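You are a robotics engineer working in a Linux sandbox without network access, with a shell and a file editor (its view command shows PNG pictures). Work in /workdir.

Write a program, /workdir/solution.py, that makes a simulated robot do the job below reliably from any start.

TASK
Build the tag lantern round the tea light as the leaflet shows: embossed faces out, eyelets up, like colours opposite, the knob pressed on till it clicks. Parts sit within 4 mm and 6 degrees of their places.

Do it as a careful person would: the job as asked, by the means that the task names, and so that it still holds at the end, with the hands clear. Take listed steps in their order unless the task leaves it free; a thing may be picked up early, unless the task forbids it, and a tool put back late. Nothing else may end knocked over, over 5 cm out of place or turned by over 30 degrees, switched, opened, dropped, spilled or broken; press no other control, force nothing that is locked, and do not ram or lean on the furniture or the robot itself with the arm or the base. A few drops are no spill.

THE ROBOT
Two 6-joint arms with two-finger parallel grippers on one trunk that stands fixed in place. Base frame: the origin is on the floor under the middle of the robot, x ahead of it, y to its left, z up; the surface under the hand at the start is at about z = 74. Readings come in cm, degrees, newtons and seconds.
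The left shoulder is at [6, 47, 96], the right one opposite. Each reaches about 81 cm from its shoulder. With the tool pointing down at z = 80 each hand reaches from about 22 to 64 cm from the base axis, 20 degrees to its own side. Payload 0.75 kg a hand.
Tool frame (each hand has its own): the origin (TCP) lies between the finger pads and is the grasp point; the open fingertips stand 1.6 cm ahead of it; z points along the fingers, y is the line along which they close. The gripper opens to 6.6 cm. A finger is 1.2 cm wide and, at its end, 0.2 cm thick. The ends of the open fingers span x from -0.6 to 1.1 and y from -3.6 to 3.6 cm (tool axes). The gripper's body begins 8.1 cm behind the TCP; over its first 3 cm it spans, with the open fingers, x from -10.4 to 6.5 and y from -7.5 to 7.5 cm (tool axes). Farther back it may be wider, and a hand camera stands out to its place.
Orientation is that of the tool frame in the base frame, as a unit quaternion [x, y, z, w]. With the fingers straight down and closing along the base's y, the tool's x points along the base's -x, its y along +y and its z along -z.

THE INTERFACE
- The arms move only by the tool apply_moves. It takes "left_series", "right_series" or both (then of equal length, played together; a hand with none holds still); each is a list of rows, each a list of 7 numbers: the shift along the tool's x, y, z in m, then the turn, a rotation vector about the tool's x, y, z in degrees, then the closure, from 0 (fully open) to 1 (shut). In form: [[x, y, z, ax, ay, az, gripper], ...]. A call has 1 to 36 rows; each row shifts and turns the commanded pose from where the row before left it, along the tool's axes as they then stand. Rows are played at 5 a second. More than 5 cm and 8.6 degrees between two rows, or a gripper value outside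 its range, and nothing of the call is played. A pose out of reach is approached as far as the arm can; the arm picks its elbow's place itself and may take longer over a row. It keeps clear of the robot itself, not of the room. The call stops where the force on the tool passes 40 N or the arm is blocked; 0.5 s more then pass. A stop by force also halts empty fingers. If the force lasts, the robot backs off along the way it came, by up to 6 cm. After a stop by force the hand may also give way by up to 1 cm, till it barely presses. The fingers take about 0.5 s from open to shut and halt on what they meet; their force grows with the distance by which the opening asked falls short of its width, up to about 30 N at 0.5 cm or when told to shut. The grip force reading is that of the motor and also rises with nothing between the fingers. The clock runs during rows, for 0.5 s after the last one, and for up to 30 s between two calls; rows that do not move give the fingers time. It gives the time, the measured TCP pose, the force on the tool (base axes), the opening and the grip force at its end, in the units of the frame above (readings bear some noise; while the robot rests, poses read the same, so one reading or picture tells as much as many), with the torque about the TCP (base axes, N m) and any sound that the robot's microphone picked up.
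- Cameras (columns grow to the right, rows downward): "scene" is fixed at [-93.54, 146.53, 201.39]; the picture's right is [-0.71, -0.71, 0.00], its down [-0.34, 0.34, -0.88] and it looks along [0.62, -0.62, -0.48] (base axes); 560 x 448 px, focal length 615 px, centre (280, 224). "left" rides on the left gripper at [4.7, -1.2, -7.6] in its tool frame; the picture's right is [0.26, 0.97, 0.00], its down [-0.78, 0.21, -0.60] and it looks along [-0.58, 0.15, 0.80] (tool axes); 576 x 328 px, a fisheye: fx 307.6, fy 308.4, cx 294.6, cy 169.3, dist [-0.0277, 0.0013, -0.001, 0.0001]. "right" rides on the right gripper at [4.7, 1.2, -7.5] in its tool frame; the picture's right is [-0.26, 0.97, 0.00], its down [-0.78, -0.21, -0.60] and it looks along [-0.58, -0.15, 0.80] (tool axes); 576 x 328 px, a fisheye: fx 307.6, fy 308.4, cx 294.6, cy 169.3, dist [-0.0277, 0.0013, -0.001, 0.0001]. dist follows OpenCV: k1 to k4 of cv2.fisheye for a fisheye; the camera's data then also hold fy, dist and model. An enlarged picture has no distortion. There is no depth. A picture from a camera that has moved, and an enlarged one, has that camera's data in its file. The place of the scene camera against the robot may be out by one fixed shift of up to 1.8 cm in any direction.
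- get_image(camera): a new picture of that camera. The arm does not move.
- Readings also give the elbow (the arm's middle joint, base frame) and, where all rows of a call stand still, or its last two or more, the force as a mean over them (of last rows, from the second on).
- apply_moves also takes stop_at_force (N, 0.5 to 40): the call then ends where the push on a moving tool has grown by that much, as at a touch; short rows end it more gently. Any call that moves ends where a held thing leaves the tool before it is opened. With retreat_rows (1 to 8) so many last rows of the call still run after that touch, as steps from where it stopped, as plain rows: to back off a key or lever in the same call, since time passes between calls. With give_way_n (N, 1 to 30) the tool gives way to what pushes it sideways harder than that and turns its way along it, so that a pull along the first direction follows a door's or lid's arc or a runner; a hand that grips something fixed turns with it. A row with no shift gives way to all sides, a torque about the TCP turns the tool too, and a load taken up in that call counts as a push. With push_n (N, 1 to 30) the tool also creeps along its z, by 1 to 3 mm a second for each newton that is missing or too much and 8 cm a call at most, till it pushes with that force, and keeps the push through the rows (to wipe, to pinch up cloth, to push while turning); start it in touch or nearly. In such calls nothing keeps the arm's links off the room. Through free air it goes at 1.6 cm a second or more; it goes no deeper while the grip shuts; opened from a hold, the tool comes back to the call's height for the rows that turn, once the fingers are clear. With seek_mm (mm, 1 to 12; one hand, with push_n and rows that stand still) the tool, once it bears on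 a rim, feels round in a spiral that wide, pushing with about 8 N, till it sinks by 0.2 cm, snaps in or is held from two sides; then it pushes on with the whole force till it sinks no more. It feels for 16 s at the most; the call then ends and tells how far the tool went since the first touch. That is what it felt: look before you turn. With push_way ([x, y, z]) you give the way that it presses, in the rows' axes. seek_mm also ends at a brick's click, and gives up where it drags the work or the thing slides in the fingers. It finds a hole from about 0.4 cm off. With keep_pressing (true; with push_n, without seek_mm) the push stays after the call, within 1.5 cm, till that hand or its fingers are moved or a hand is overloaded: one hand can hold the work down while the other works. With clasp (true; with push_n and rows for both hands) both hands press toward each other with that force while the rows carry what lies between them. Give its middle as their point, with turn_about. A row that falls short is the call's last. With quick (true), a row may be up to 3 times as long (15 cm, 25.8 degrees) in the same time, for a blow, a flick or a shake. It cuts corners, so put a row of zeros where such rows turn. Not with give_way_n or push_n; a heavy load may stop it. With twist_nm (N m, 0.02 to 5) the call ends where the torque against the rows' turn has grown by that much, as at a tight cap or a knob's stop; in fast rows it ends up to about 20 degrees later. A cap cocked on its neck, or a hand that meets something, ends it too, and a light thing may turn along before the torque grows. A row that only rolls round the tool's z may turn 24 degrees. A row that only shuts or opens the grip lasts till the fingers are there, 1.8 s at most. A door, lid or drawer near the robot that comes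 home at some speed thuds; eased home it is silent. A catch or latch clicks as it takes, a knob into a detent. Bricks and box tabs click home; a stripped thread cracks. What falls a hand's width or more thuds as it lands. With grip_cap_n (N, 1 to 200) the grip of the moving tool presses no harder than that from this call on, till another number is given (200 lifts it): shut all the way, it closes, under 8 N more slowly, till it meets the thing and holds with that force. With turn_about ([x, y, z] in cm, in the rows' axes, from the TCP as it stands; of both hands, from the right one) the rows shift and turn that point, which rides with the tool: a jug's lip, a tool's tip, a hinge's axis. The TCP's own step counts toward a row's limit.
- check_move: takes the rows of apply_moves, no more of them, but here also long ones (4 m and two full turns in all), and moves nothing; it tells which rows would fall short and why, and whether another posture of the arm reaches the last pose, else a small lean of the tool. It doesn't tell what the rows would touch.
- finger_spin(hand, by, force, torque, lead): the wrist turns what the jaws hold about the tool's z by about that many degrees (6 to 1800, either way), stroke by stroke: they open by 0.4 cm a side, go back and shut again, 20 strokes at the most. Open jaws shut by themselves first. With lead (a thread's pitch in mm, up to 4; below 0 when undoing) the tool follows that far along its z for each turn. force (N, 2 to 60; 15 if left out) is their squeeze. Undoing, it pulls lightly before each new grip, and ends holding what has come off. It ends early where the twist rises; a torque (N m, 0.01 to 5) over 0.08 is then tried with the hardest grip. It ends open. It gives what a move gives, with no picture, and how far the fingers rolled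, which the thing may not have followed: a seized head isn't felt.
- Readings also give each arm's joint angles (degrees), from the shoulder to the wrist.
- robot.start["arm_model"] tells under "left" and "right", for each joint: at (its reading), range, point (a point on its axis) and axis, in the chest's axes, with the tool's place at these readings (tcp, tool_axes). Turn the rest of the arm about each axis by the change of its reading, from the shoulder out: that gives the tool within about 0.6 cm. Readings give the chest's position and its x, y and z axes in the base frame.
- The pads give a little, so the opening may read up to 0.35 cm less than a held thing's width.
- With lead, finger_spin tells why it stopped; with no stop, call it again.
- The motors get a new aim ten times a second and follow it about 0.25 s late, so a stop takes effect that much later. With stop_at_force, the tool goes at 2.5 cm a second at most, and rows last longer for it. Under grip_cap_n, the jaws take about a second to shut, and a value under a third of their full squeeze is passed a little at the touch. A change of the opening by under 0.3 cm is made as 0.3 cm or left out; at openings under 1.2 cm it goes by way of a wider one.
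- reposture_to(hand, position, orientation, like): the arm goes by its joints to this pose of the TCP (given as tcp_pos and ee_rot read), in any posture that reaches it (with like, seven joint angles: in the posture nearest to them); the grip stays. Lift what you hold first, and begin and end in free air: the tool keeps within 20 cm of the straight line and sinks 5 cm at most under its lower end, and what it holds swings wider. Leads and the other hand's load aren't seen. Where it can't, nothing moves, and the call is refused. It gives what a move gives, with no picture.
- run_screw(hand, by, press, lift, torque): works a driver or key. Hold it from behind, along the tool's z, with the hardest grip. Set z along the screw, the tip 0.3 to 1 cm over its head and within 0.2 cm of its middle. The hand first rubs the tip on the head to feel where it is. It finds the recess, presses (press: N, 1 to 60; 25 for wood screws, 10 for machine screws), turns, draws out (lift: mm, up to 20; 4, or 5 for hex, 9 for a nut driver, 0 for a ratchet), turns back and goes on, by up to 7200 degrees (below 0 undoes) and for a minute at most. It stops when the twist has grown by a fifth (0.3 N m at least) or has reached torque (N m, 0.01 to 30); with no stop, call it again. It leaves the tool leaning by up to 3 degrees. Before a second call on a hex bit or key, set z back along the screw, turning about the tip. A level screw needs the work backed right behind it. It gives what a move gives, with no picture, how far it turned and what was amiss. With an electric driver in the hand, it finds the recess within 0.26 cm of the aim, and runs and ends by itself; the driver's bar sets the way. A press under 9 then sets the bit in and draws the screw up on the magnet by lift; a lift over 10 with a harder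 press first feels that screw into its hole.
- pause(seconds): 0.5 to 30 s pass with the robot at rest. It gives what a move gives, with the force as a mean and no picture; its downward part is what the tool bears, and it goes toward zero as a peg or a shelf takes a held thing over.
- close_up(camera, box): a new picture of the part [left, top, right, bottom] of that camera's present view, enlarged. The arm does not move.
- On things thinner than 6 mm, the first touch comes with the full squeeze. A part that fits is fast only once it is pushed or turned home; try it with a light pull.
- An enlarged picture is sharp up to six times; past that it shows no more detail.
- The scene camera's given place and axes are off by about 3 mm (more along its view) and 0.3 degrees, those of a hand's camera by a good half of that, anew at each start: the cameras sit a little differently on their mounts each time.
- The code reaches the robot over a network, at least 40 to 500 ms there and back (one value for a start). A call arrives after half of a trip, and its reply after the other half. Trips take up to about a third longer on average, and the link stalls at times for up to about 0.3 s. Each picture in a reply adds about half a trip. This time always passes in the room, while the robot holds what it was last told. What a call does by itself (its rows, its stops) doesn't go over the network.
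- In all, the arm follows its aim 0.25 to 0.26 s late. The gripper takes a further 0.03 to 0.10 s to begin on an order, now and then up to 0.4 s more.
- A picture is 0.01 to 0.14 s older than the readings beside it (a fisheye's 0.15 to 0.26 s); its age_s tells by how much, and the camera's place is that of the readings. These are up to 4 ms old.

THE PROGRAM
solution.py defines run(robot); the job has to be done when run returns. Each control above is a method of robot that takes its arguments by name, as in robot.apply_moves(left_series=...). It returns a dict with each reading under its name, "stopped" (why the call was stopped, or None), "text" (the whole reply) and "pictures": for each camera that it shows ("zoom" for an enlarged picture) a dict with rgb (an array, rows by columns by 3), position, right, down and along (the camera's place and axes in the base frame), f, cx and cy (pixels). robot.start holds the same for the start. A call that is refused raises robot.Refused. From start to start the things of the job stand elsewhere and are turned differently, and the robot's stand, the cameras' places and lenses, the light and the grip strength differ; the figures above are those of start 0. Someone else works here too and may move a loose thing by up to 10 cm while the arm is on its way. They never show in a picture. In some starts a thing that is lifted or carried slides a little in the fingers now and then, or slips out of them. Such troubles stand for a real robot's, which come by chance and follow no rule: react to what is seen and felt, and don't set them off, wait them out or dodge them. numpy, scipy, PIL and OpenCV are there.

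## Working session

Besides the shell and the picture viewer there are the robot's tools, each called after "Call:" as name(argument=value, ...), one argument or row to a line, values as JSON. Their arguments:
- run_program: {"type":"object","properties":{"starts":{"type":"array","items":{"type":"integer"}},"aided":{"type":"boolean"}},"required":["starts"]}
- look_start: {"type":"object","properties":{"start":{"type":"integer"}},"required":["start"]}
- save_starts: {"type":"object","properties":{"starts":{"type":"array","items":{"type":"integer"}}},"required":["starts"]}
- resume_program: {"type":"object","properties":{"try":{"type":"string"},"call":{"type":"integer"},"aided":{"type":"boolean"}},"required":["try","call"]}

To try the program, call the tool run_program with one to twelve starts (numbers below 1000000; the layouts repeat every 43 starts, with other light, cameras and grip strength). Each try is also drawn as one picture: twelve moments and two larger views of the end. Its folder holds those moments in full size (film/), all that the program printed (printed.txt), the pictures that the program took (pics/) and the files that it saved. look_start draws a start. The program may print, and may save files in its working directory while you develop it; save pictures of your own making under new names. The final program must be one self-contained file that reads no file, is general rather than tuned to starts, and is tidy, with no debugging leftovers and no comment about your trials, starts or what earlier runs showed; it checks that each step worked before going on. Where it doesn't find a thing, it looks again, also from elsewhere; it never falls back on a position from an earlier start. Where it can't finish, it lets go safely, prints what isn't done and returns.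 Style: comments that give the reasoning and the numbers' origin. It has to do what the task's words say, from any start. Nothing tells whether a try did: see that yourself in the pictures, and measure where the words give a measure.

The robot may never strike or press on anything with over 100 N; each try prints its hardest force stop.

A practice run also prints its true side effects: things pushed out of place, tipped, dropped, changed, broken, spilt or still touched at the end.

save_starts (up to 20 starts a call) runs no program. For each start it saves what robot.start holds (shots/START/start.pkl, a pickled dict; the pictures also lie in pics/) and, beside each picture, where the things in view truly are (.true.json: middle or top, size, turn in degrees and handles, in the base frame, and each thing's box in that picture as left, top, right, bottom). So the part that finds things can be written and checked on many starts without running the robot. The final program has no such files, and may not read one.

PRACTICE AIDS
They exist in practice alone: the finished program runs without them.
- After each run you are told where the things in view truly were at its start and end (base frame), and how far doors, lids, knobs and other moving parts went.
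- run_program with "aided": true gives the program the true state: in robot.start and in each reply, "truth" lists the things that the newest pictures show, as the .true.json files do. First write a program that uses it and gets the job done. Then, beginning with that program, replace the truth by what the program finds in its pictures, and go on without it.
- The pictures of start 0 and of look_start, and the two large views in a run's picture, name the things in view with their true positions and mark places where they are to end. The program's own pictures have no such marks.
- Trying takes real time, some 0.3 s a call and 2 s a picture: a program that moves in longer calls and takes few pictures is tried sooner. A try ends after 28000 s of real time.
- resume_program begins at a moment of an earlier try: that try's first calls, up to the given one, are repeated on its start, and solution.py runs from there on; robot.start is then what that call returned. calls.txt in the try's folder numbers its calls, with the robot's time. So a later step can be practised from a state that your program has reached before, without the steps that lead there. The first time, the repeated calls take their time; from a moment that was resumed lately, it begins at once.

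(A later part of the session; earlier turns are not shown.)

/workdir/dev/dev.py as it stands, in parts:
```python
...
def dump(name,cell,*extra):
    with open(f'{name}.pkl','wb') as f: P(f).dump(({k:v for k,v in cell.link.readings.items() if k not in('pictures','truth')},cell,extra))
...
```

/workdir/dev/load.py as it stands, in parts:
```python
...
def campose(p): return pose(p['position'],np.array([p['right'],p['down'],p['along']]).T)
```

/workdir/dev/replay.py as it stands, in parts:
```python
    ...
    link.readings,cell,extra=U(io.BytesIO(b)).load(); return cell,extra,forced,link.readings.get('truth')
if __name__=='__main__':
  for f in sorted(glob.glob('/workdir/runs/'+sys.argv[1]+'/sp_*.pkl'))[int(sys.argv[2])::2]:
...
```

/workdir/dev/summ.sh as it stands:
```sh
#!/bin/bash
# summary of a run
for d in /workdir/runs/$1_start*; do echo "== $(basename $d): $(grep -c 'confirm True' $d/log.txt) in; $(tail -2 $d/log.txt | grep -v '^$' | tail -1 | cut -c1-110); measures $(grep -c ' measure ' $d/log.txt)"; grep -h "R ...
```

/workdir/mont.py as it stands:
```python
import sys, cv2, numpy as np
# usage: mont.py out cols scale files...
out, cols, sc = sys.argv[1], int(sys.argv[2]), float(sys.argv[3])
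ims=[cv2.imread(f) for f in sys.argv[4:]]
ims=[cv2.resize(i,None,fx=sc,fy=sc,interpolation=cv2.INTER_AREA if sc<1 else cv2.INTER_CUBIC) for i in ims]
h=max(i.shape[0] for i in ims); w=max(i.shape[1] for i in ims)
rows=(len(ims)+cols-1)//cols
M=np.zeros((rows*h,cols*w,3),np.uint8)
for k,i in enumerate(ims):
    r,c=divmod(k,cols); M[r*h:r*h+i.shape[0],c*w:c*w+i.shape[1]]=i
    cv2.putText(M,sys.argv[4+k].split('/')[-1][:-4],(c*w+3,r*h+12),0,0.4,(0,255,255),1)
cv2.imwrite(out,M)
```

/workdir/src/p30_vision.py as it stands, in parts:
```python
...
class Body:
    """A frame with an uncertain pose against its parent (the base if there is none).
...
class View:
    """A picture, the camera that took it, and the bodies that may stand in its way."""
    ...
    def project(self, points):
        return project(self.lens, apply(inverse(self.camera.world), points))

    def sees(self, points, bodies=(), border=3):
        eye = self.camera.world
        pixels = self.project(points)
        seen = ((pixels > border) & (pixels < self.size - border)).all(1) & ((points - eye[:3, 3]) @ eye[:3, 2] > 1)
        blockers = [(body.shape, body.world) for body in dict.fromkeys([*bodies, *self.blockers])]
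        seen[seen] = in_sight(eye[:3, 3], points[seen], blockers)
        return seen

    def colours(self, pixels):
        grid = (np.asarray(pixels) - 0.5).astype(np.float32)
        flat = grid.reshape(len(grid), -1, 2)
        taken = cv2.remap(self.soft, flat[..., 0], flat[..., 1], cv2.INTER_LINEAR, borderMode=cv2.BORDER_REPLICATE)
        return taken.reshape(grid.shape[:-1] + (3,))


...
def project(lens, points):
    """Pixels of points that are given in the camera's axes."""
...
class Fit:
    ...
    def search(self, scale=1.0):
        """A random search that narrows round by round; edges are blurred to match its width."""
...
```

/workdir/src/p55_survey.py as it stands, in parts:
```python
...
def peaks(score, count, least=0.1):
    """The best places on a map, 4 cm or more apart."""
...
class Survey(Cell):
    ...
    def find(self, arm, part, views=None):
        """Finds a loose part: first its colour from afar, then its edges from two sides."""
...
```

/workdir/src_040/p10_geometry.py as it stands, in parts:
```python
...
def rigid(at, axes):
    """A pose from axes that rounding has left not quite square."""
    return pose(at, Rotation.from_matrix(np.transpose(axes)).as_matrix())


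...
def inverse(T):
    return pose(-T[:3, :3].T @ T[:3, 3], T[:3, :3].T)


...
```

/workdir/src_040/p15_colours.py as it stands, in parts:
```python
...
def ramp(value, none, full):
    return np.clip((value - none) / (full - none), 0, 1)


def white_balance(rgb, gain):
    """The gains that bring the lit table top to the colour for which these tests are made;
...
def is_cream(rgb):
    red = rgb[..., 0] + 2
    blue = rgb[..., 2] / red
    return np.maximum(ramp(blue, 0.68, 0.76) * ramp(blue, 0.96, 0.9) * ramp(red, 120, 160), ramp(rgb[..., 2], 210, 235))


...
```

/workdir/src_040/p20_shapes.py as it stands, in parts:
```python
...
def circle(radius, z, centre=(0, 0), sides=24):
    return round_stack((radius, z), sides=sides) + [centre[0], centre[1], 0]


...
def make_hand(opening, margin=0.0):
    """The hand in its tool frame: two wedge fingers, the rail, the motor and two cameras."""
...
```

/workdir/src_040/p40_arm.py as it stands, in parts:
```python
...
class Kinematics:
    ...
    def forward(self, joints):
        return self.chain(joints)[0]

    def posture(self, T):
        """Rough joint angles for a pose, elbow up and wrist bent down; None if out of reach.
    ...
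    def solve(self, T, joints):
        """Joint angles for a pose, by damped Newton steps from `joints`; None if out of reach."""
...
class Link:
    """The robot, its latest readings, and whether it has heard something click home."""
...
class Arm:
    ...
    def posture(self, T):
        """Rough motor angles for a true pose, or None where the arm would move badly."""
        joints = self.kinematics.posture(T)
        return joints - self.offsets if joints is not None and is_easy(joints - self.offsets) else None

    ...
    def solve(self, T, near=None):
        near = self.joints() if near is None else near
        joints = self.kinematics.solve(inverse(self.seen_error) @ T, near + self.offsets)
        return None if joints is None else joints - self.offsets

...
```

```bash
cd /workdir && dev/summ.sh 041 200; cat runs/041_start236/log.txt | cut -c1-220 | tail -60
```

```text
== 041_start114: 12 in;  772  801s ALL DONE; measures 34
 111  119s !! RECOVER tea light Lost("the tea light isn't where it should be") ['keep_trying:234', '<lambda>:222', 'place:257', 'take:175']
 146  150s !! RECOVER tea light Lost("the tea light isn't where it should be") ['keep_trying:234', '<lambda>:222', 'place:259', 'insert:332', 'measure:356']
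 319  312s !! RECOVER post Trouble("the right arm was held up on its way (it would have met the other arm or a joint's limit)") ['keep_trying:234', '<lambda>:222', 'place:259', 'insert:326', 'watch:31
768:snap 
== 041_start201: 12 in;  768  812s ALL DONE; measures 40
764:snap 
== 041_start216: 12 in;  757  771s ALL DONE; measures 34
753:snap 
== 041_start218: 12 in;  661  718s ALL DONE; measures 32
657:snap 
== 041_start221: 12 in;  888  835s ALL DONE; measures 42
884:snap 
== 041_start224: 12 in;  737  763s ALL DONE; measures 34
  72   89s plan NONE tea light
  72   89s plan NONE tea light
  72   89s plan NONE tea light
  72   89s plan NONE tea light
  72   89s plan NONE tea light
733:snap 
== 041_start227: 12 in;  887  835s ALL DONE; measures 46
883:snap 
== 041_start230: 12 in;  699  788s ALL DONE; measures 34
695:snap 
== 041_start233: 12 in;  736  778s ALL DONE; measures 38
732:snap 
== 041_start236: 0 in; load.Trouble: the tea light is nowhere to be seen; measures 0

== 041_start239: 12 in;  785  798s ALL DONE; measures 42
781:snap 
== 041_start50: 12 in;  728  782s ALL DONE; measures 34
724:snap 
   1    1s mount left [  1. 178.] [-0.09 -0.08 -0.08]
   2    2s mount right [  1. 178.] [ 0.12 -0.02  0.37]
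   6    6s   examine foot [24.  -9.5] share 0.26
   7    7s   examine foot [45.5 -5. ] share 0.95
  10   11s   examine foot [46.5 -7. ] share 0.97
  13   15s   examine foot [44.5 -6. ] share 0.94
  17   20s   examine foot [45. -7.] share 0.94
  20   23s   examine foot [46. -7.] share 0.96
  23   27s   examine foot [45.5 -7.5] share 0.97
  23   27s offsets [-0.73  0.08  0.14  2.12 -1.33 -1.31] [ 0.39  0.37 -0.29 -1.48 -0.45 -1.37] misfit 0.5 foot at [46.12 -7.09 75.1 ] yaw 69 tilt 0.0 | err [ 0.42 -0.19  0.  ] yaw -0 true tilt 0
  40   44s board [0.95, 0.8, 0.8, 0.92] post at [56.59 16.81 81.47] yaw -176 tilt 0.0 | err [ 0.39 -0.19 -0.03] yaw -0 true tilt 0 post at [55.4  34.77 81.48] yaw -176 tilt 0.0 | err [ 0.5  -0.13 -0.02] yaw -0 true tilt 
  43   49s board [0.66, 0.65, 0.61, 0.61] tag at [ 49.29 -34.21  80.17] yaw 180 tilt 0.0 | err [ 0.29 -0.21 -0.03] yaw -0 true tilt 90 tag at [ 55.31 -23.22  80.17] yaw 180 tilt 0.0 | err [ 0.31 -0.22 -0.03] yaw -0 true 
  46   53s   examine frame [41. 35.] share 0.96
  48   57s inspect True [  0.96 520.  ] frame at [41.02 34.64 75.99] yaw -21 tilt 0.1 | err [ 0.42 -0.16 -0.11] yaw -0 true tilt 0
  52   64s   examine tea light [64.5 25.5] share 0.33
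  52   64s inspect False [ 0.33 70.  ] tea light at [65.19 25.39 75.52] yaw -4 tilt 35.0 | err [19.29  1.79 -1.08] yaw -12 true tilt 0
  55   66s   examine tea light [64.5 18.5] share 0.37
  55   66s inspect False [ 0.37 68.  ] tea light at [66.4  20.04 75.86] yaw 2 tilt 12.3 | err [20.5  -3.56 -0.74] yaw -6 true tilt 0
  58   70s   examine tea light [65.  11.5] share 0.44
  58   70s inspect False [ 0.44 67.  ] tea light at [65.98 12.01 75.99] yaw 4 tilt 29.3 | err [ 20.08 -11.59  -0.61] yaw -4 true tilt 0
  68   79s   examine tea light [65.  25.5] share 0.30
  68   79s inspect False [ 0.3 71. ] tea light at [65.63 25.39 75.75] yaw -3 tilt 26.4 | err [19.73  1.79 -0.85] yaw -11 true tilt 0
  71   82s   examine tea light [65.5  0.5] share 0.36
  71   82s inspect False [ 0.36 72.  ] tea light at [66.19  0.41 76.42] yaw -1 tilt 17.0 | err [ 20.29 -23.19  -0.18] yaw -9 true tilt 0
  74   85s   examine tea light [65.  11.5] share 0.38
  74   85s inspect False [ 0.38 67.  ] tea light at [65.91 12.02 76.06] yaw 3 tilt 29.7 | err [ 20.01 -11.58  -0.54] yaw -5 true tilt 0
  85   95s   examine tea light [ 66. -13.] share 0.27
  85   95s inspect False [ 0.27 72.  ] tea light at [ 66.7  -12.99  76.28] yaw 3 tilt 23.9 | err [ 20.8  -36.59  -0.32] yaw -5 true tilt 0
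  88   97s   examine tea light [65.5 -5.5] share 0.23
  88   98s inspect False [ 0.23 70.  ] tea light at [66.25 -4.42 76.37] yaw 5 tilt 31.0 | err [ 20.35 -28.02  -0.23] yaw -3 true tilt 0
  92  101s   examine tea light [ 34.5 -62. ] share 0.08
  92  102s inspect False [ 0.08 73.  ] tea light at [ 34.09 -60.76  75.57] yaw 0 tilt 21.8 | err [-11.81 -84.36  -1.03] yaw -8 true tilt 0
 102  109s   examine tea light [65.  25.5] share 0.31
 102  109s inspect False [ 0.31 68.  ] tea light at [65.48 25.45 76.27] yaw 3 tilt 28.0 | err [19.58  1.85 -0.33] yaw -5 true tilt 0
 105  111s   examine tea light [65.  18.5] share 0.33
 105  111s inspect False [ 0.33 61.  ] tea light at [65.94 20.15 75.68] yaw -1 tilt 14.9 | err [20.04 -3.45 -0.92] yaw -9 true tilt 0
 108  113s   examine tea light [65.5 11. ] share 0.39
 108  113s inspect False [ 0.39 73.  ] tea light at [66.45 11.94 76.09] yaw -1 tilt 7.9 | err [ 20.55 -11.66  -0.51] yaw -9 true tilt 0
 118  122s   examine tea light [65.5 11.5] share 0.46
 120  124s inspect False [  0.42 140.  ] tea light at [66.7  12.81 76.09] yaw -5 tilt 38.8 | err [ 20.8  -10.79  -0.51] yaw -13 true tilt 0
 123  127s   examine tea light [65.5  0.5] share 0.33
 123  127s inspect False [ 0.33 71.  ] tea light at [66.18  0.25 76.47] yaw -1 tilt 24.9 | err [ 20.28 -23.35  -0.13] yaw -9 true tilt 0
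 126  129s   examine tea light [ 67.5 -13. ] share 0.27
 126  129s inspect False [ 0.27 70.  ] tea light at [ 66.59 -12.47  75.93] yaw -0 tilt 24.0 | err [ 20.69 -36.07  -0.67] yaw -8 true tilt 0
 126  129s Traceback (most recent call last):
  File "solution.py", line 5, in run
    c=Builder(robot); c.build(); c.clear_hands(); log('ALL DONE')
                      ~~~~~~~^^
  File "/workdir/src/p70_build.py", line 39, in build
    self.survey()
    ~~~~~~~~~~~^^
  File "/workdir/src/p55_survey.py", line 91, in survey
    self.find(self.left, self.tea_light, left)
    ~~~~~~~~~^^^^^^^^^^^^^^^^^^^^^^^^^^^^^^^^^
  File "/workdir/src/p55_survey.py", line 239, in find
    raise Trouble(f"the {part.name} is nowhere to be seen")
load.Trouble: the tea light is nowhere to be seen
```

```bash
cd /workdir/runs/041_start236 && ls | head -60; ls pics | head -20; python ../../mont.py /tmp/a.png 1 1.0 $(ls v*_over.jpg | head -1) $(ls v*_over.jpg | sed -n 3p) $(ls v*_over.jpg | sed -n 5p)
```

```text
calls.txt
film
film.png
kd.npy
log.txt
moves.txt
pics
printed.txt
solution.py
v0006_001_ex_foot.jpg
v0007_002_ex_foot.jpg
v0010_003_ex_foot.jpg
v0013_004_ex_foot.jpg
v0017_005_ex_foot.jpg
v0020_006_ex_foot.jpg
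v0023_007_ex_foot.jpg
v0030_008_over.jpg
v0037_009_over.jpg
v0040_010_board.jpg
v0043_011_board.jpg
v0046_012_ex_frame.jpg
v0048_013_in_frame.jpg
v0052_014_ex_tealight.jpg
v0052_015_in_tealight.jpg
v0055_016_ex_tealight.jpg
v0055_017_in_tealight.jpg
v0058_018_ex_tealight.jpg
v0058_019_in_tealight.jpg
v0065_020_over.jpg
v0068_021_ex_tealight.jpg
v0068_022_in_tealight.jpg
v0071_023_ex_tealight.jpg
v0071_024_in_tealight.jpg
v0074_025_ex_tealight.jpg
v0074_026_in_tealight.jpg
v0082_027_over.jpg
v0085_028_ex_tealight.jpg
v0085_029_in_tealight.jpg
v0088_030_ex_tealight.jpg
v0088_031_in_tealight.jpg
v0092_032_ex_tealight.jpg
v0092_033_in_tealight.jpg
v0099_034_over.jpg
v0102_035_ex_tealight.jpg
v0102_036_in_tealight.jpg
v0105_037_ex_tealight.jpg
v0105_038_in_tealight.jpg
v0108_039_ex_tealight.jpg
v0108_040_in_tealight.jpg
v0115_041_over.jpg
v0118_042_ex_tealight.jpg
v0120_043_in_tealight.jpg
v0123_044_ex_tealight.jpg
v0123_045_in_tealight.jpg
v0126_046_ex_tealight.jpg
v0126_047_in_tealight.jpg
000_left.json
000_left.png
000_right.json
000_right.png
000_scene.json
000_scene.png
001_left.json
001_left.png
002_right.json
002_right.png
006_left.json
006_left.png
007_zoom.json
007_zoom.png
008_zoom.json
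008_zoom.png
011_left.json
011_left.png
012_zoom.json
012_zoom.png
```

View /tmp/a.png

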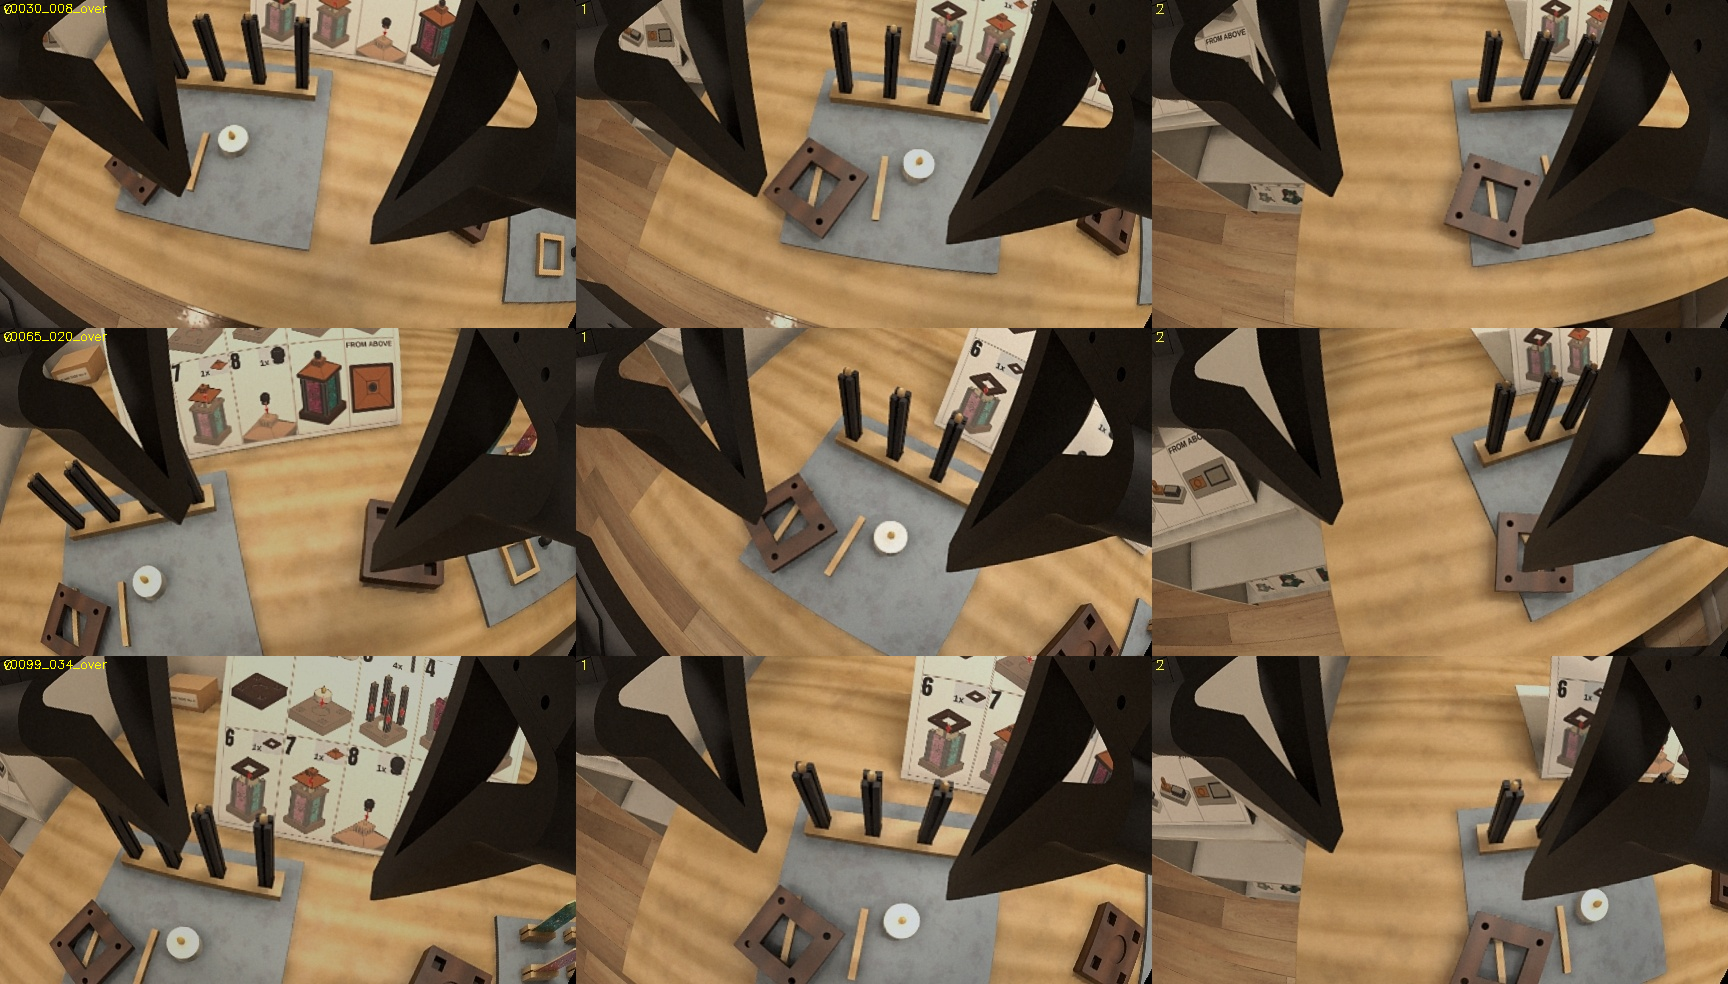

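```bash
cd /workdir && ls dev; ls runs | wc -l; ls runs/041_start236/pics | head -80 | tr '\n' ' '; cat runs/041_start236/pics/031_left.json 2>/dev/null | head -40; head -40 runs/041_start236/calls.txt | cut -c1-150
```

```text
__pycache__
a1.py
a2.py
a3.py
a4.py
a5.py
a6.py
a7.py
b1.py
b2.py
b3.py
b4.py
b5.py
b6.py
dev.py
dims.py
e1.py
e2.py
ed.py
exp.py
f2.py
f3.py
f4.py
f5.py
feas.py
fingerP.npy
fit0.py
full.py
lib0.py
lib1.py
load.py
m1.py
m2.py
m3.py
m4.py
make.sh
meas.py
replay.py
splay.py
summ.sh
t1.py
t2.py
t3.py
t4.py
truths.py
148
000_left.json 000_left.png 000_right.json 000_right.png 000_scene.json 000_scene.png 001_left.json 001_left.png 002_right.json 002_right.png 006_left.json 006_left.png 007_zoom.json 007_zoom.png 008_zoom.json 008_zoom.png 011_left.json 011_left.png 012_zoom.json 012_zoom.png 015_left.json 015_left.png 016_zoom.json 016_zoom.png 020_right.json 020_right.png 021_zoom.json 021_zoom.png 024_right.json 024_right.png 025_zoom.json 025_zoom.png 028_right.json 028_right.png 029_zoom.json 029_zoom.png 033_left.json 033_left.png 036_left.json 036_left.png 038_left.json 038_left.png 042_right.json 042_right.png 045_right.json 045_right.png 047_right.json 047_right.png 051_zoom.json 051_zoom.png 055_zoom.json 055_zoom.png 059_zoom.json 059_zoom.png 062_zoom.json 062_zoom.png 067_zoom.json 067_zoom.png 070_zoom.json 070_zoom.png 074_zoom.json 074_zoom.png 078_left.json 078_left.png 081_left.json 081_left.png 083_left.json 083_left.png 087_zoom.json 087_zoom.png 091_zoom.json 091_zoom.png 094_zoom.json 094_zoom.png 099_right.json 099_right.png 102_right.json 102_right.png 104_right.json 104_right.png 1 0.1 s get_image
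2 0.2 s get_image
3 3.8 s apply_moves
4 7.9 s apply_moves
5 8.0 s get_image
6 8.1 s close_up
7 8.4 s close_up
8 13.4 s apply_moves
9 13.5 s get_image
10 13.6 s close_up
11 18.8 s apply_moves
12 18.9 s get_image
13 19.0 s close_up
14 25.6 s apply_moves
15 29.5 s apply_moves
16 29.6 s get_image
17 29.7 s close_up
18 34.1 s apply_moves
19 34.2 s get_image
20 34.3 s close_up
21 40.4 s apply_moves
22 40.4 s get_image
23 40.6 s close_up
24 45.5 s apply_moves
25 50.3 s apply_moves
26 50.4 s get_image
27 53.2 s apply_moves
28 53.3 s get_image
29 56.3 s apply_moves
30 56.4 s get_image
31 58.6 s apply_moves
32 63.4 s apply_moves
33 63.5 s get_image
34 66.3 s apply_moves
35 66.4 s get_image
36 69.4 s apply_moves
37 69.5 s get_image
38 71.9 s apply_moves
39 75.9 s apply_moves
40 76.0 s close_up
```

```bash
cd /workdir && ls shots | head -50 | tr '\n' ' '; cat > dev/over.py <<'EOF'
"""dataset of overlook views with the parts' places"""
from load import *
import json,re,os
start=pickle.load(open(sorted(glob.glob('/workdir/shots/*/start.pkl'))[0],'rb'))
class R: pass
R.start=start
link=Link(R); ARMS={s:Arm(link,s) for s in('left','right')}
def arr(s): return np.array(s.split(),float)
def data(d):
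    try: L=open(d+'/log.txt').read()
    except: return
    m=re.findall(r'offsets \[([^\]]*)\] \[([^\]]*)\]',L)
    if not m: return
    off=dict(left=arr(m[-1][0]),right=arr(m[-1][1]))
    names=sorted((f[:-4] for f in os.listdir(d+'/pics') if f.endswith('.png')),key=lambda f:int(f.split('_')[0]))[3:]
    kinds=''.join(n.split('_')[1][0] for n in names)
    i=kinds.find('lllrrrz')
    if i<0: return
    views={}
    for side,ns in (('left',names[i:i+3]),('right',names[i+3:i+6])):
        a=ARMS[side]; vs=[]
        for n in ns:
            p=json.load(open(f'{d}/pics/{n}.json')); p['rgb']=cv2.imread(f'{d}/pics/{n}.png')[:,:,::-1]
            H=campose(p)@inverse(a.mount); H=rigid(H[:3,3],H[:3,:3].T); q=a.kinematics.solve(H,a.kinematics.posture(H)); H=a.kinematics.forward(q+off[side])
            hand=Body(H,make_hand(6.6,0.3)); 
            vs.append(View(p,Body(a.mount,parent=hand),[hand],white_balance(p['rgb'],np.ones(3))))
        views[side]=vs
    at={}
    for name in('tea light','frame','roof'):
        m=re.search(r'inspect True \[[^\]]*\] %s at \[([^\]]*)\]'%name,L)
        if m: at[name]=arr(m[1])
        else:
            m=re.search(r'%s at \[([^\]]*)\][^|]*\| err \[([^\]]*)\]'%name,L)
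            if m: at[name]=arr(m[1])-arr(m[2])
    m=re.search(r'tag at \[([^\]]*)\]',L); at['tag']=arr(m[1]) if m else None
    m=re.search(r'foot at \[([^\]]*)\]',L); at['foot']=arr(m[1])
    return views,at
def runs():
    seen=set()
    for d in sorted(glob.glob('/workdir/runs/0*_start*'))[::-1]:
        s=d.split('start')[1]
        if s in seen: continue
        r=data(d)
        if r: seen.add(s); yield (os.path.basename(d),*r)
if __name__=='__main__':
    for name,views,at in runs():
        if 'tea light' not in at: continue
        c=at['tea light']; out=[]
        for v in views['left']:
            P=np.c_[circle(1.2,0,c[:2],12)[:,:2],np.full(12,c[2]-.15)]
            s=v.sees(P)
            if s.sum()>8: out.append(np.median(v.colours(v.project(P[s])),0))
        if out:
            o=np.mean(out,0); print(name,c.round(0),len(out),o.round(0),'b/r %.2f'%(o[2]/o[0]),'cream %.2f'%np.mean(is_cream(np.array(out))))
        else: print(name,c,'unseen')
EOF
cd dev && python over.py
```

```text
0 1 10 11 12 13 14 15 16 17 18 19 2 20 21 22 23 24 25 26 27 28 29 3 30 31 4 5 6 7 8 9 041_start50 [48. 13. 76.] 1 [227. 221. 203.] b/r 0.89 cream 1.00
041_start239 [44. 11. 77.] 1 [239. 236. 213.] b/r 0.89 cream 1.00
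041_start236 [46. 24. 77.] 2 [209. 212. 202.] b/r 0.97 cream 0.35
041_start233 [59. 35. 76.] 2 [226. 210. 182.] b/r 0.81 cream 1.00
041_start230 [48. 21. 76.] 2 [234. 229. 208.] b/r 0.89 cream 1.00
041_start227 [54. 41. 76.] 2 [215. 205. 182.] b/r 0.85 cream 1.00
041_start224 [60. 32. 76.] 3 [147. 128.  97.] b/r 0.66 cream 0.15
041_start221 [39. 11. 77.] 1 [186. 174. 164.] b/r 0.88 cream 1.00
041_start218 [49. 17. 77.] 1 [240. 230. 209.] b/r 0.87 cream 1.00
041_start216 [53. 12. 76.] 1 [228. 215. 189.] b/r 0.83 cream 1.00
041_start201 [44.88  2.64 76.48] unseen
041_start114 [44. 22. 76.] 2 [240. 229. 207.] b/r 0.86 cream 1.00
039_start93 [48. 13. 76.] 1 [250. 234. 210.] b/r 0.84 cream 1.00
039_start69 [44. 12. 77.] 1 [234. 230. 218.] b/r 0.93 cream 0.63
039_start53 [45. 23. 77.] 2 [225. 220. 204.] b/r 0.90 cream 0.91
039_start182 [45. 23. 77.] 2 [240. 231. 213.] b/r 0.89 cream 1.00
039_start140 [49. 17. 77.] 1 [224. 216. 197.] b/r 0.88 cream 1.00
039_start113 [37. 16. 76.] 1 [225. 210. 183.] b/r 0.81 cream 1.00
039_start101 [48. 22. 76.] 2 [229. 225. 207.] b/r 0.90 cream 1.00
037_start88 [40. 12. 76.] 1 [218. 202. 185.] b/r 0.85 cream 1.00
037_start27 [37. 16. 77.] 1 [211. 215. 196.] b/r 0.93 cream 0.64
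037_start158 [44.82  2.69 76.54] unseen
037_start151 [45. 14. 77.] 1 [215. 216. 205.] b/r 0.95 cream 0.25
037_start146 [35. 16. 77.] 2 [213. 202. 178.] b/r 0.83 cream 1.00
037_start133 [34. 12. 76.] 2 [194. 178. 154.] b/r 0.79 cream 1.00
037_start115 [44.92  2.71 76.57] unseen
037_start109 [54. 14. 76.] 1 [220. 200. 173.] b/r 0.78 cream 1.00
036_start95 [60. 32. 76.] 3 [167. 142. 111.] b/r 0.66 cream 0.08
036_start74 [33. 14. 76.] 2 [184. 167. 144.] b/r 0.78 cream 1.00
036_start29 [44.82  2.72 76.52] unseen
036_start28 [44. 22. 76.] 2 [231. 221. 207.] b/r 0.89 cream 0.91
036_start132 [50. 17. 77.] 1 [190. 189. 181.] b/r 0.95 cream 0.28
033_start25 [33. 22. 76.] 2 [220. 201. 174.] b/r 0.79 cream 1.00
033_start24 [44. 11. 76.] 1 [236. 223. 202.] b/r 0.85 cream 1.00
033_start23 [54. 14. 76.] 1 [242. 224. 197.] b/r 0.81 cream 1.00
033_start22 [46. 13. 76.] 1 [259. 244. 220.] b/r 0.85 cream 1.00
033_start21 [46. 23. 77.] 2 [247. 232. 206.] b/r 0.83 cream 1.00
033_start20 [52. 13. 77.] 1 [138. 141. 133.] b/r 0.96 cream 0.07
033_start19 [45. 25. 77.] 2 [251. 234. 209.] b/r 0.83 cream 1.00
033_start18 [59. 35. 76.] 2 [233. 213. 185.] b/r 0.79 cream 1.00
033_start17 [35. 16. 77.] 2 [219. 202. 178.] b/r 0.81 cream 1.00
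033_start16 [53. 12. 76.] 1 [226. 222. 196.] b/r 0.87 cream 1.00
033_start15 [48. 22. 76.] 2 [222. 226. 209.] b/r 0.94 cream 0.66
033_start14 [34. 33. 76.] 2 [227. 204. 176.] b/r 0.77 cream 1.00
032_start9 [60. 32. 76.] 3 [160. 135. 107.] b/r 0.67 cream 0.31
032_start8 [57. 17. 76.] 2 [207. 186. 156.] b/r 0.75 cream 0.50
032_start30 [47. 14. 77.] 1 [259. 244. 219.] b/r 0.85 cream 1.00
032_start3 [49. 17. 77.] 1 [252. 238. 214.] b/r 0.85 cream 1.00
032_start13 [30. 28. 76.] 3 [213. 191. 166.] b/r 0.78 cream 1.00
032_start12 [54. 41. 76.] 2 [234. 213. 183.] b/r 0.78 cream 1.00
032_start11 [49. 18. 76.] 1 [248. 232. 206.] b/r 0.83 cream 1.00
032_start10 [45. 23. 77.] 2 [233. 231. 212.] b/r 0.91 cream 0.88
032_start1 [52. 12. 76.] 1 [239. 222. 195.] b/r 0.81 cream 1.00
032_start0 [32. 17. 77.] 2 [211. 193. 168.] b/r 0.80 cream 1.00
030_start7 [48. 13. 76.] 1 [235. 221. 197.] b/r 0.84 cream 1.00
030_start6 [39. 11. 77.] 1 [236. 222. 198.] b/r 0.84 cream 1.00
030_start5 [51. 10. 76.] 1 [248. 235. 212.] b/r 0.86 cream 1.00
030_start4 [34. 13. 76.] 2 [201. 183. 160.] b/r 0.80 cream 1.00
030_start2 [40. 13. 76.] 1 [237. 217. 191.] b/r 0.80 cream 1.00
```

```bash
cd /workdir/dev && cat > o2.py <<'EOF'
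from over import *
D=list(runs()); pickle.dump([(n,at) for n,v,at in D],open('/tmp/at.pkl','wb'))
def t1(rgb):
    return ramp(rgb[...,2]/(rgb[...,0]+2),.58,.7)*ramp(rgb[...,2],110,190)
def t2(rgb):
    return ramp(rgb[...,2],100,220)
def t3(rgb):
    return ramp(rgb[...,2]/(rgb[...,0]+2),.6,.72)*ramp(rgb[...,1],130,200)
def t4(rgb):
    return ramp(rgb[...,2]/(rgb[...,0]+2),.6,.72)*ramp(rgb[...,0],110,190)
def share(views,test,z):
    total,count=np.zeros((2,GRID[...,0].size))
    for view in views:
        P=np.c_[GRID.reshape(-1,2),np.full(len(total),z)]
        s=view.__dict__.setdefault('seen',{}).get(z)
        if s is None: s=view.seen[z]=view.sees(P)
        total[s]+=test(view.colours(view.project(P[s]))); count[s]+=1
    return (total/(count+.3)).reshape(GRID.shape[:2])
def blur(s,size): return cv2.blur(s,(2*int(size/GRID_STEP/2)+1,)*2)
def mean(s,w): return blur(s,.8*w)-blur(s,w+5)
def worst(s,w):
    inner=blur(s,.8*w); k=int(round((w+.5)/GRID_STEP)); 
    ring=np.sort([np.roll(inner,(int(round(k*np.cos(a))),int(round(k*np.sin(a)))),(0,1)) for a in np.arange(8)*np.pi/4],0)
    return inner-ring[-2]
def worst1(s,w):
    inner=blur(s,.8*w); k=int(round((w+.5)/GRID_STEP)); 
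    ring=np.sort([np.roll(inner,(int(round(k*np.cos(a))),int(round(k*np.sin(a)))),(0,1)) for a in np.arange(8)*np.pi/4],0)
    return inner-ring[-1]
res=collections.defaultdict(list)
for name,views,at in D:
    if 'tea light' not in at: continue
    near=np.linalg.norm(GRID-at['tea light'][:2],axis=-1)
    for tn,t in dict(cream=is_cream,t1=t1,t2=t2,t3=t3,t4=t4).items():
        s=share(views['left'],t,76.0)
        for mn,m in dict(mean=mean,worst=worst,worst1=worst1).items():
            sc=m(s,3.8); pk=peaks(sc,10,0.02)
            rank=next((i for i,p in enumerate(pk) if np.linalg.norm(p-at['tea light'][:2])<1.8),99)
            res[tn,mn].append((name,rank,sc[near<1.5].max(),sc[near>4].max()))
for k,r in res.items():
    print(k,'first',sum(x[1]==0 for x in r),'of',len(r),'median ratio %.1f'%np.median([x[2]/x[3] for x in r]),[(x[0].split('start')[1],x[1],round(x[2],2),round(x[3],2)) for x in r if x[1]>0 and int(x[0].split('start')[1])%43!=29])
EOF
python o2.py | sed 's/np.float64//g'
```

```text
('cream', 'mean') first 42 of 59 median ratio 1.2 [('236', 9, (0.13), (0.38)), ('224', 1, (0.22), (0.23)), ('114', 1, (0.54), (0.58)), ('69', 2, (0.38), (0.53)), ('151', 7, (0.14), (0.4)), ('109', 3, (0.44), (0.48)), ('28', 1, (0.46), (0.58)), ('132', 3, (0.14), (0.34)), ('23', 3, (0.41), (0.47)), ('20', 99, (0.19), (0.31)), ('15', 1, (0.38), (0.48)), ('8', 1, (0.39), (0.44)), ('12', 1, (0.47), (0.48))]
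('cream', 'worst') first 29 of 59 median ratio 1.0 [('50', 2, (0.52), (0.66)), ('236', 99, (0.1), (0.51)), ('224', 1, (0.26), (0.28)), ('221', 99, (0.05), (0.52)), ('114', 1, (0.66), (0.76)), ('93', 1, (0.61), (0.65)), ('69', 2, (0.43), (0.7)), ('53', 1, (0.54), (0.54)), ('101', 1, (0.54), (0.59)), ('88', 1, (0.35), (0.36)), ('151', 4, (0.16), (0.51)), ('146', 2, (0.5), (0.6)), ('133', 1, (0.54), (0.61)), ('109', 2, (0.51), (0.67)), ('74', 1, (0.56), (0.58)), ('28', 1, (0.53), (0.76)), ('132', 3, (0.14), (0.4)), ('23', 3, (0.48), (0.65)), ('20', 99, (0.2), (0.4)), ('18', 1, (0.55), (0.56)), ('17', 1, (0.66), (0.66)), ('15', 1, (0.45), (0.63)), ('14', 1, (0.6), (0.65)), ('8', 2, (0.43), (0.53)), ('7', 2, (0.58), (0.69)), ('4', 1, (0.54), (0.61))]
('cream', 'worst1') first 43 of 59 median ratio 1.5 [('236', 6, (0.09), (0.45)), ('227', 1, (0.57), (0.58)), ('224', 1, (0.25), (0.27)), ('221', 99, (0.02), (0.46)), ('101', 1, (0.5), (0.51)), ('88', 1, (0.33), (0.33)), ('151', 3, (0.13), (0.47)), ('133', 1, (0.45), (0.45)), ('132', 2, (0.13), (0.32)), ('23', 1, (0.47), (0.49)), ('20', 99, (0.15), (0.34)), ('15', 1, (0.4), (0.57))]
('t1', 'mean') first 51 of 59 median ratio 1.4 [('224', 1, (0.16), (0.17)), ('133', 1, (0.24), (0.25)), ('109', 1, (0.33), (0.34)), ('20', 99, (0.12), (0.28))]
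('t1', 'worst') first 36 of 59 median ratio 1.1 [('50', 1, (0.43), (0.45)), ('227', 1, (0.47), (0.49)), ('224', 1, (0.2), (0.2)), ('221', 3, (0.15), (0.34)), ('93', 1, (0.44), (0.5)), ('182', 1, (0.35), (0.37)), ('88', 1, (0.28), (0.37)), ('133', 2, (0.26), (0.37)), ('109', 2, (0.38), (0.49)), ('74', 2, (0.27), (0.36)), ('23', 2, (0.39), (0.48)), ('20', 99, (0.13), (0.29)), ('17', 2, (0.32), (0.35)), ('14', 1, (0.38), (0.42)), ('30', 3, (0.3), (0.36)), ('10', 1, (0.37), (0.38)), ('7', 1, (0.45), (0.48)), ('6', 1, (0.35), (0.35)), ('4', 2, (0.25), (0.38))]
('t1', 'worst1') first 46 of 59 median ratio 1.4 [('227', 1, (0.44), (0.45)), ('224', 1, (0.18), (0.2)), ('221', 2, (0.13), (0.3)), ('88', 1, (0.25), (0.29)), ('133', 3, (0.16), (0.3)), ('74', 2, (0.18), (0.27)), ('20', 99, (0.03), (0.2)), ('30', 1, (0.28), (0.3)), ('4', 3, (0.15), (0.33))]
('t2', 'mean') first 53 of 59 median ratio 1.5 [('224', 1, (0.13), (0.14)), ('20', 99, (0.11), (0.23))]
('t2', 'worst') first 37 of 59 median ratio 1.1 [('50', 1, (0.33), (0.35)), ('224', 1, (0.14), (0.16)), ('221', 7, (0.1), (0.26)), ('93', 1, (0.37), (0.38)), ('88', 1, (0.19), (0.27)), ('146', 1, (0.25), (0.25)), ('133', 3, (0.19), (0.29)), ('109', 2, (0.3), (0.37)), ('74', 2, (0.19), (0.29)), ('132', 1, (0.2), (0.21)), ('23', 2, (0.3), (0.36)), ('20', 99, (0.11), (0.23)), ('17', 2, (0.22), (0.28)), ('14', 2, (0.26), (0.32)), ('7', 1, (0.34), (0.37)), ('6', 1, (0.27), (0.28)), ('4', 2, (0.19), (0.29)), ('2', 1, (0.2), (0.22))]
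('t2', 'worst1') first 44 of 59 median ratio 1.4 [('224', 1, (0.13), (0.15)), ('221', 3, (0.08), (0.23)), ('88', 1, (0.16), (0.22)), ('133', 4, (0.1), (0.24)), ('74', 2, (0.11), (0.21)), ('132', 1, (0.19), (0.2)), ('20', 99, (0.04), (0.16)), ('14', 1, (0.22), (0.24)), ('6', 1, (0.25), (0.25)), ('4', 4, (0.09), (0.26)), ('2', 1, (0.18), (0.2))]
('t3', 'mean') first 50 of 59 median ratio 1.4 [('227', 1, (0.45), (0.54)), ('224', 1, (0.2), (0.21)), ('109', 2, (0.36), (0.43)), ('23', 2, (0.38), (0.42)), ('20', 99, (0.14), (0.3))]
('t3', 'worst') first 42 of 59 median ratio 1.2 [('50', 1, (0.53), (0.58)), ('227', 1, (0.55), (0.7)), ('224', 1, (0.24), (0.25)), ('221', 1, (0.22), (0.31)), ('93', 1, (0.53), (0.62)), ('133', 2, (0.38), (0.49)), ('109', 2, (0.43), (0.62)), ('74', 1, (0.43), (0.47)), ('23', 2, (0.45), (0.61)), ('20', 99, (0.15), (0.37)), ('30', 1, (0.44), (0.44)), ('7', 1, (0.56), (0.61)), ('4', 2, (0.37), (0.47))]
('t3', 'worst1') first 47 of 59 median ratio 1.5 [('227', 1, (0.54), (0.68)), ('224', 1, (0.24), (0.25)), ('221', 1, (0.2), (0.28)), ('133', 1, (0.35), (0.4)), ('109', 1, (0.42), (0.47)), ('23', 1, (0.45), (0.47)), ('20', 99, (0.12), (0.27)), ('4', 1, (0.34), (0.43))]
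('t4', 'mean') first 33 of 59 median ratio 1.0 [('236', 2, (0.37), (0.4)), ('227', 1, (0.5), (0.53)), ('224', 1, (0.23), (0.32)), ('114', 2, (0.4), (0.58)), ('69', 1, (0.43), (0.49)), ('53', 1, (0.4), (0.45)), ('182', 1, (0.38), (0.43)), ('101', 1, (0.4), (0.46)), ('151', 2, (0.35), (0.44)), ('146', 1, (0.5), (0.51)), ('109', 2, (0.42), (0.48)), ('28', 2, (0.38), (0.59)), ('132', 2, (0.32), (0.37)), ('23', 1, (0.44), (0.47)), ('22', 2, (0.35), (0.43)), ('20', 99, (0.14), (0.31)), ('17', 2, (0.51), (0.52)), ('15', 1, (0.4), (0.48)), ('9', 1, (0.24), (0.28)), ('3', 1, (0.4), (0.41)), ('12', 1, (0.49), (0.51)), ('10', 1, (0.4), (0.42))]
('t4', 'worst') first 17 of 59 median ratio 0.8 [('50', 2, (0.45), (0.62)), ('239', 1, (0.31), (0.31)), ('236', 2, (0.35), (0.54)), ('230', 1, (0.44), (0.6)), ('227', 1, (0.6), (0.68)), ('224', 1, (0.26), (0.38)), ('221', 4, (0.23), (0.47)), ('114', 1, (0.44), (0.77)), ('93', 2, (0.46), (0.62)), ('69', 2, (0.36), (0.67)), ('53', 2, (0.39), (0.57)), ('182', 3, (0.36), (0.59)), ('101', 1, (0.43), (0.66)), ('88', 1, (0.33), (0.44)), ('151', 2, (0.33), (0.53)), ('146', 2, (0.45), (0.65)), ('133', 2, (0.51), (0.64)), ('109', 2, (0.47), (0.61)), ('95', 1, (0.27), (0.28)), ('74', 2, (0.51), (0.64)), ('28', 1, (0.42), (0.78)), ('132', 2, (0.35), (0.43)), ('23', 2, (0.5), (0.62)), ('22', 2, (0.33), (0.53)), ('21', 2, (0.45), (0.57)), ('20', 99, (0.15), (0.34)), ('17', 2, (0.45), (0.65)), ('15', 1, (0.42), (0.68)), ('14', 2, (0.53), (0.68)), ('9', 1, (0.26), (0.33)), ('8', 1, (0.45), (0.5)), ('30', 4, (0.28), (0.56)), ('3', 1, (0.44), (0.48)), ('12', 1, (0.6), (0.6)), ('10', 2, (0.37), (0.58)), ('7', 2, (0.48), (0.61)), ('6', 1, (0.36), (0.53)), ('4', 1, (0.5), (0.63))]
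('t4', 'worst1') first 34 of 59 median ratio 1.1 [('236', 1, (0.35), (0.42)), ('230', 1, (0.43), (0.46)), ('227', 1, (0.57), (0.63)), ('224', 1, (0.25), (0.37)), ('221', 2, (0.22), (0.42)), ('101', 1, (0.4), (0.47)), ('88', 2, (0.3), (0.34)), ('151', 1, (0.32), (0.48)), ('133', 1, (0.4), (0.44)), ('95', 1, (0.26), (0.28)), ('74', 1, (0.4), (0.43)), ('132', 1, (0.34), (0.42)), ('24', 1, (0.27), (0.27)), ('22', 2, (0.32), (0.46)), ('21', 1, (0.43), (0.44)), ('20', 99, (0.06), (0.24)), ('15', 1, (0.41), (0.5)), ('9', 1, (0.25), (0.33)), ('30', 3, (0.28), (0.33)), ('6', 1, (0.35), (0.46)), ('4', 1, (0.37), (0.44))]
```

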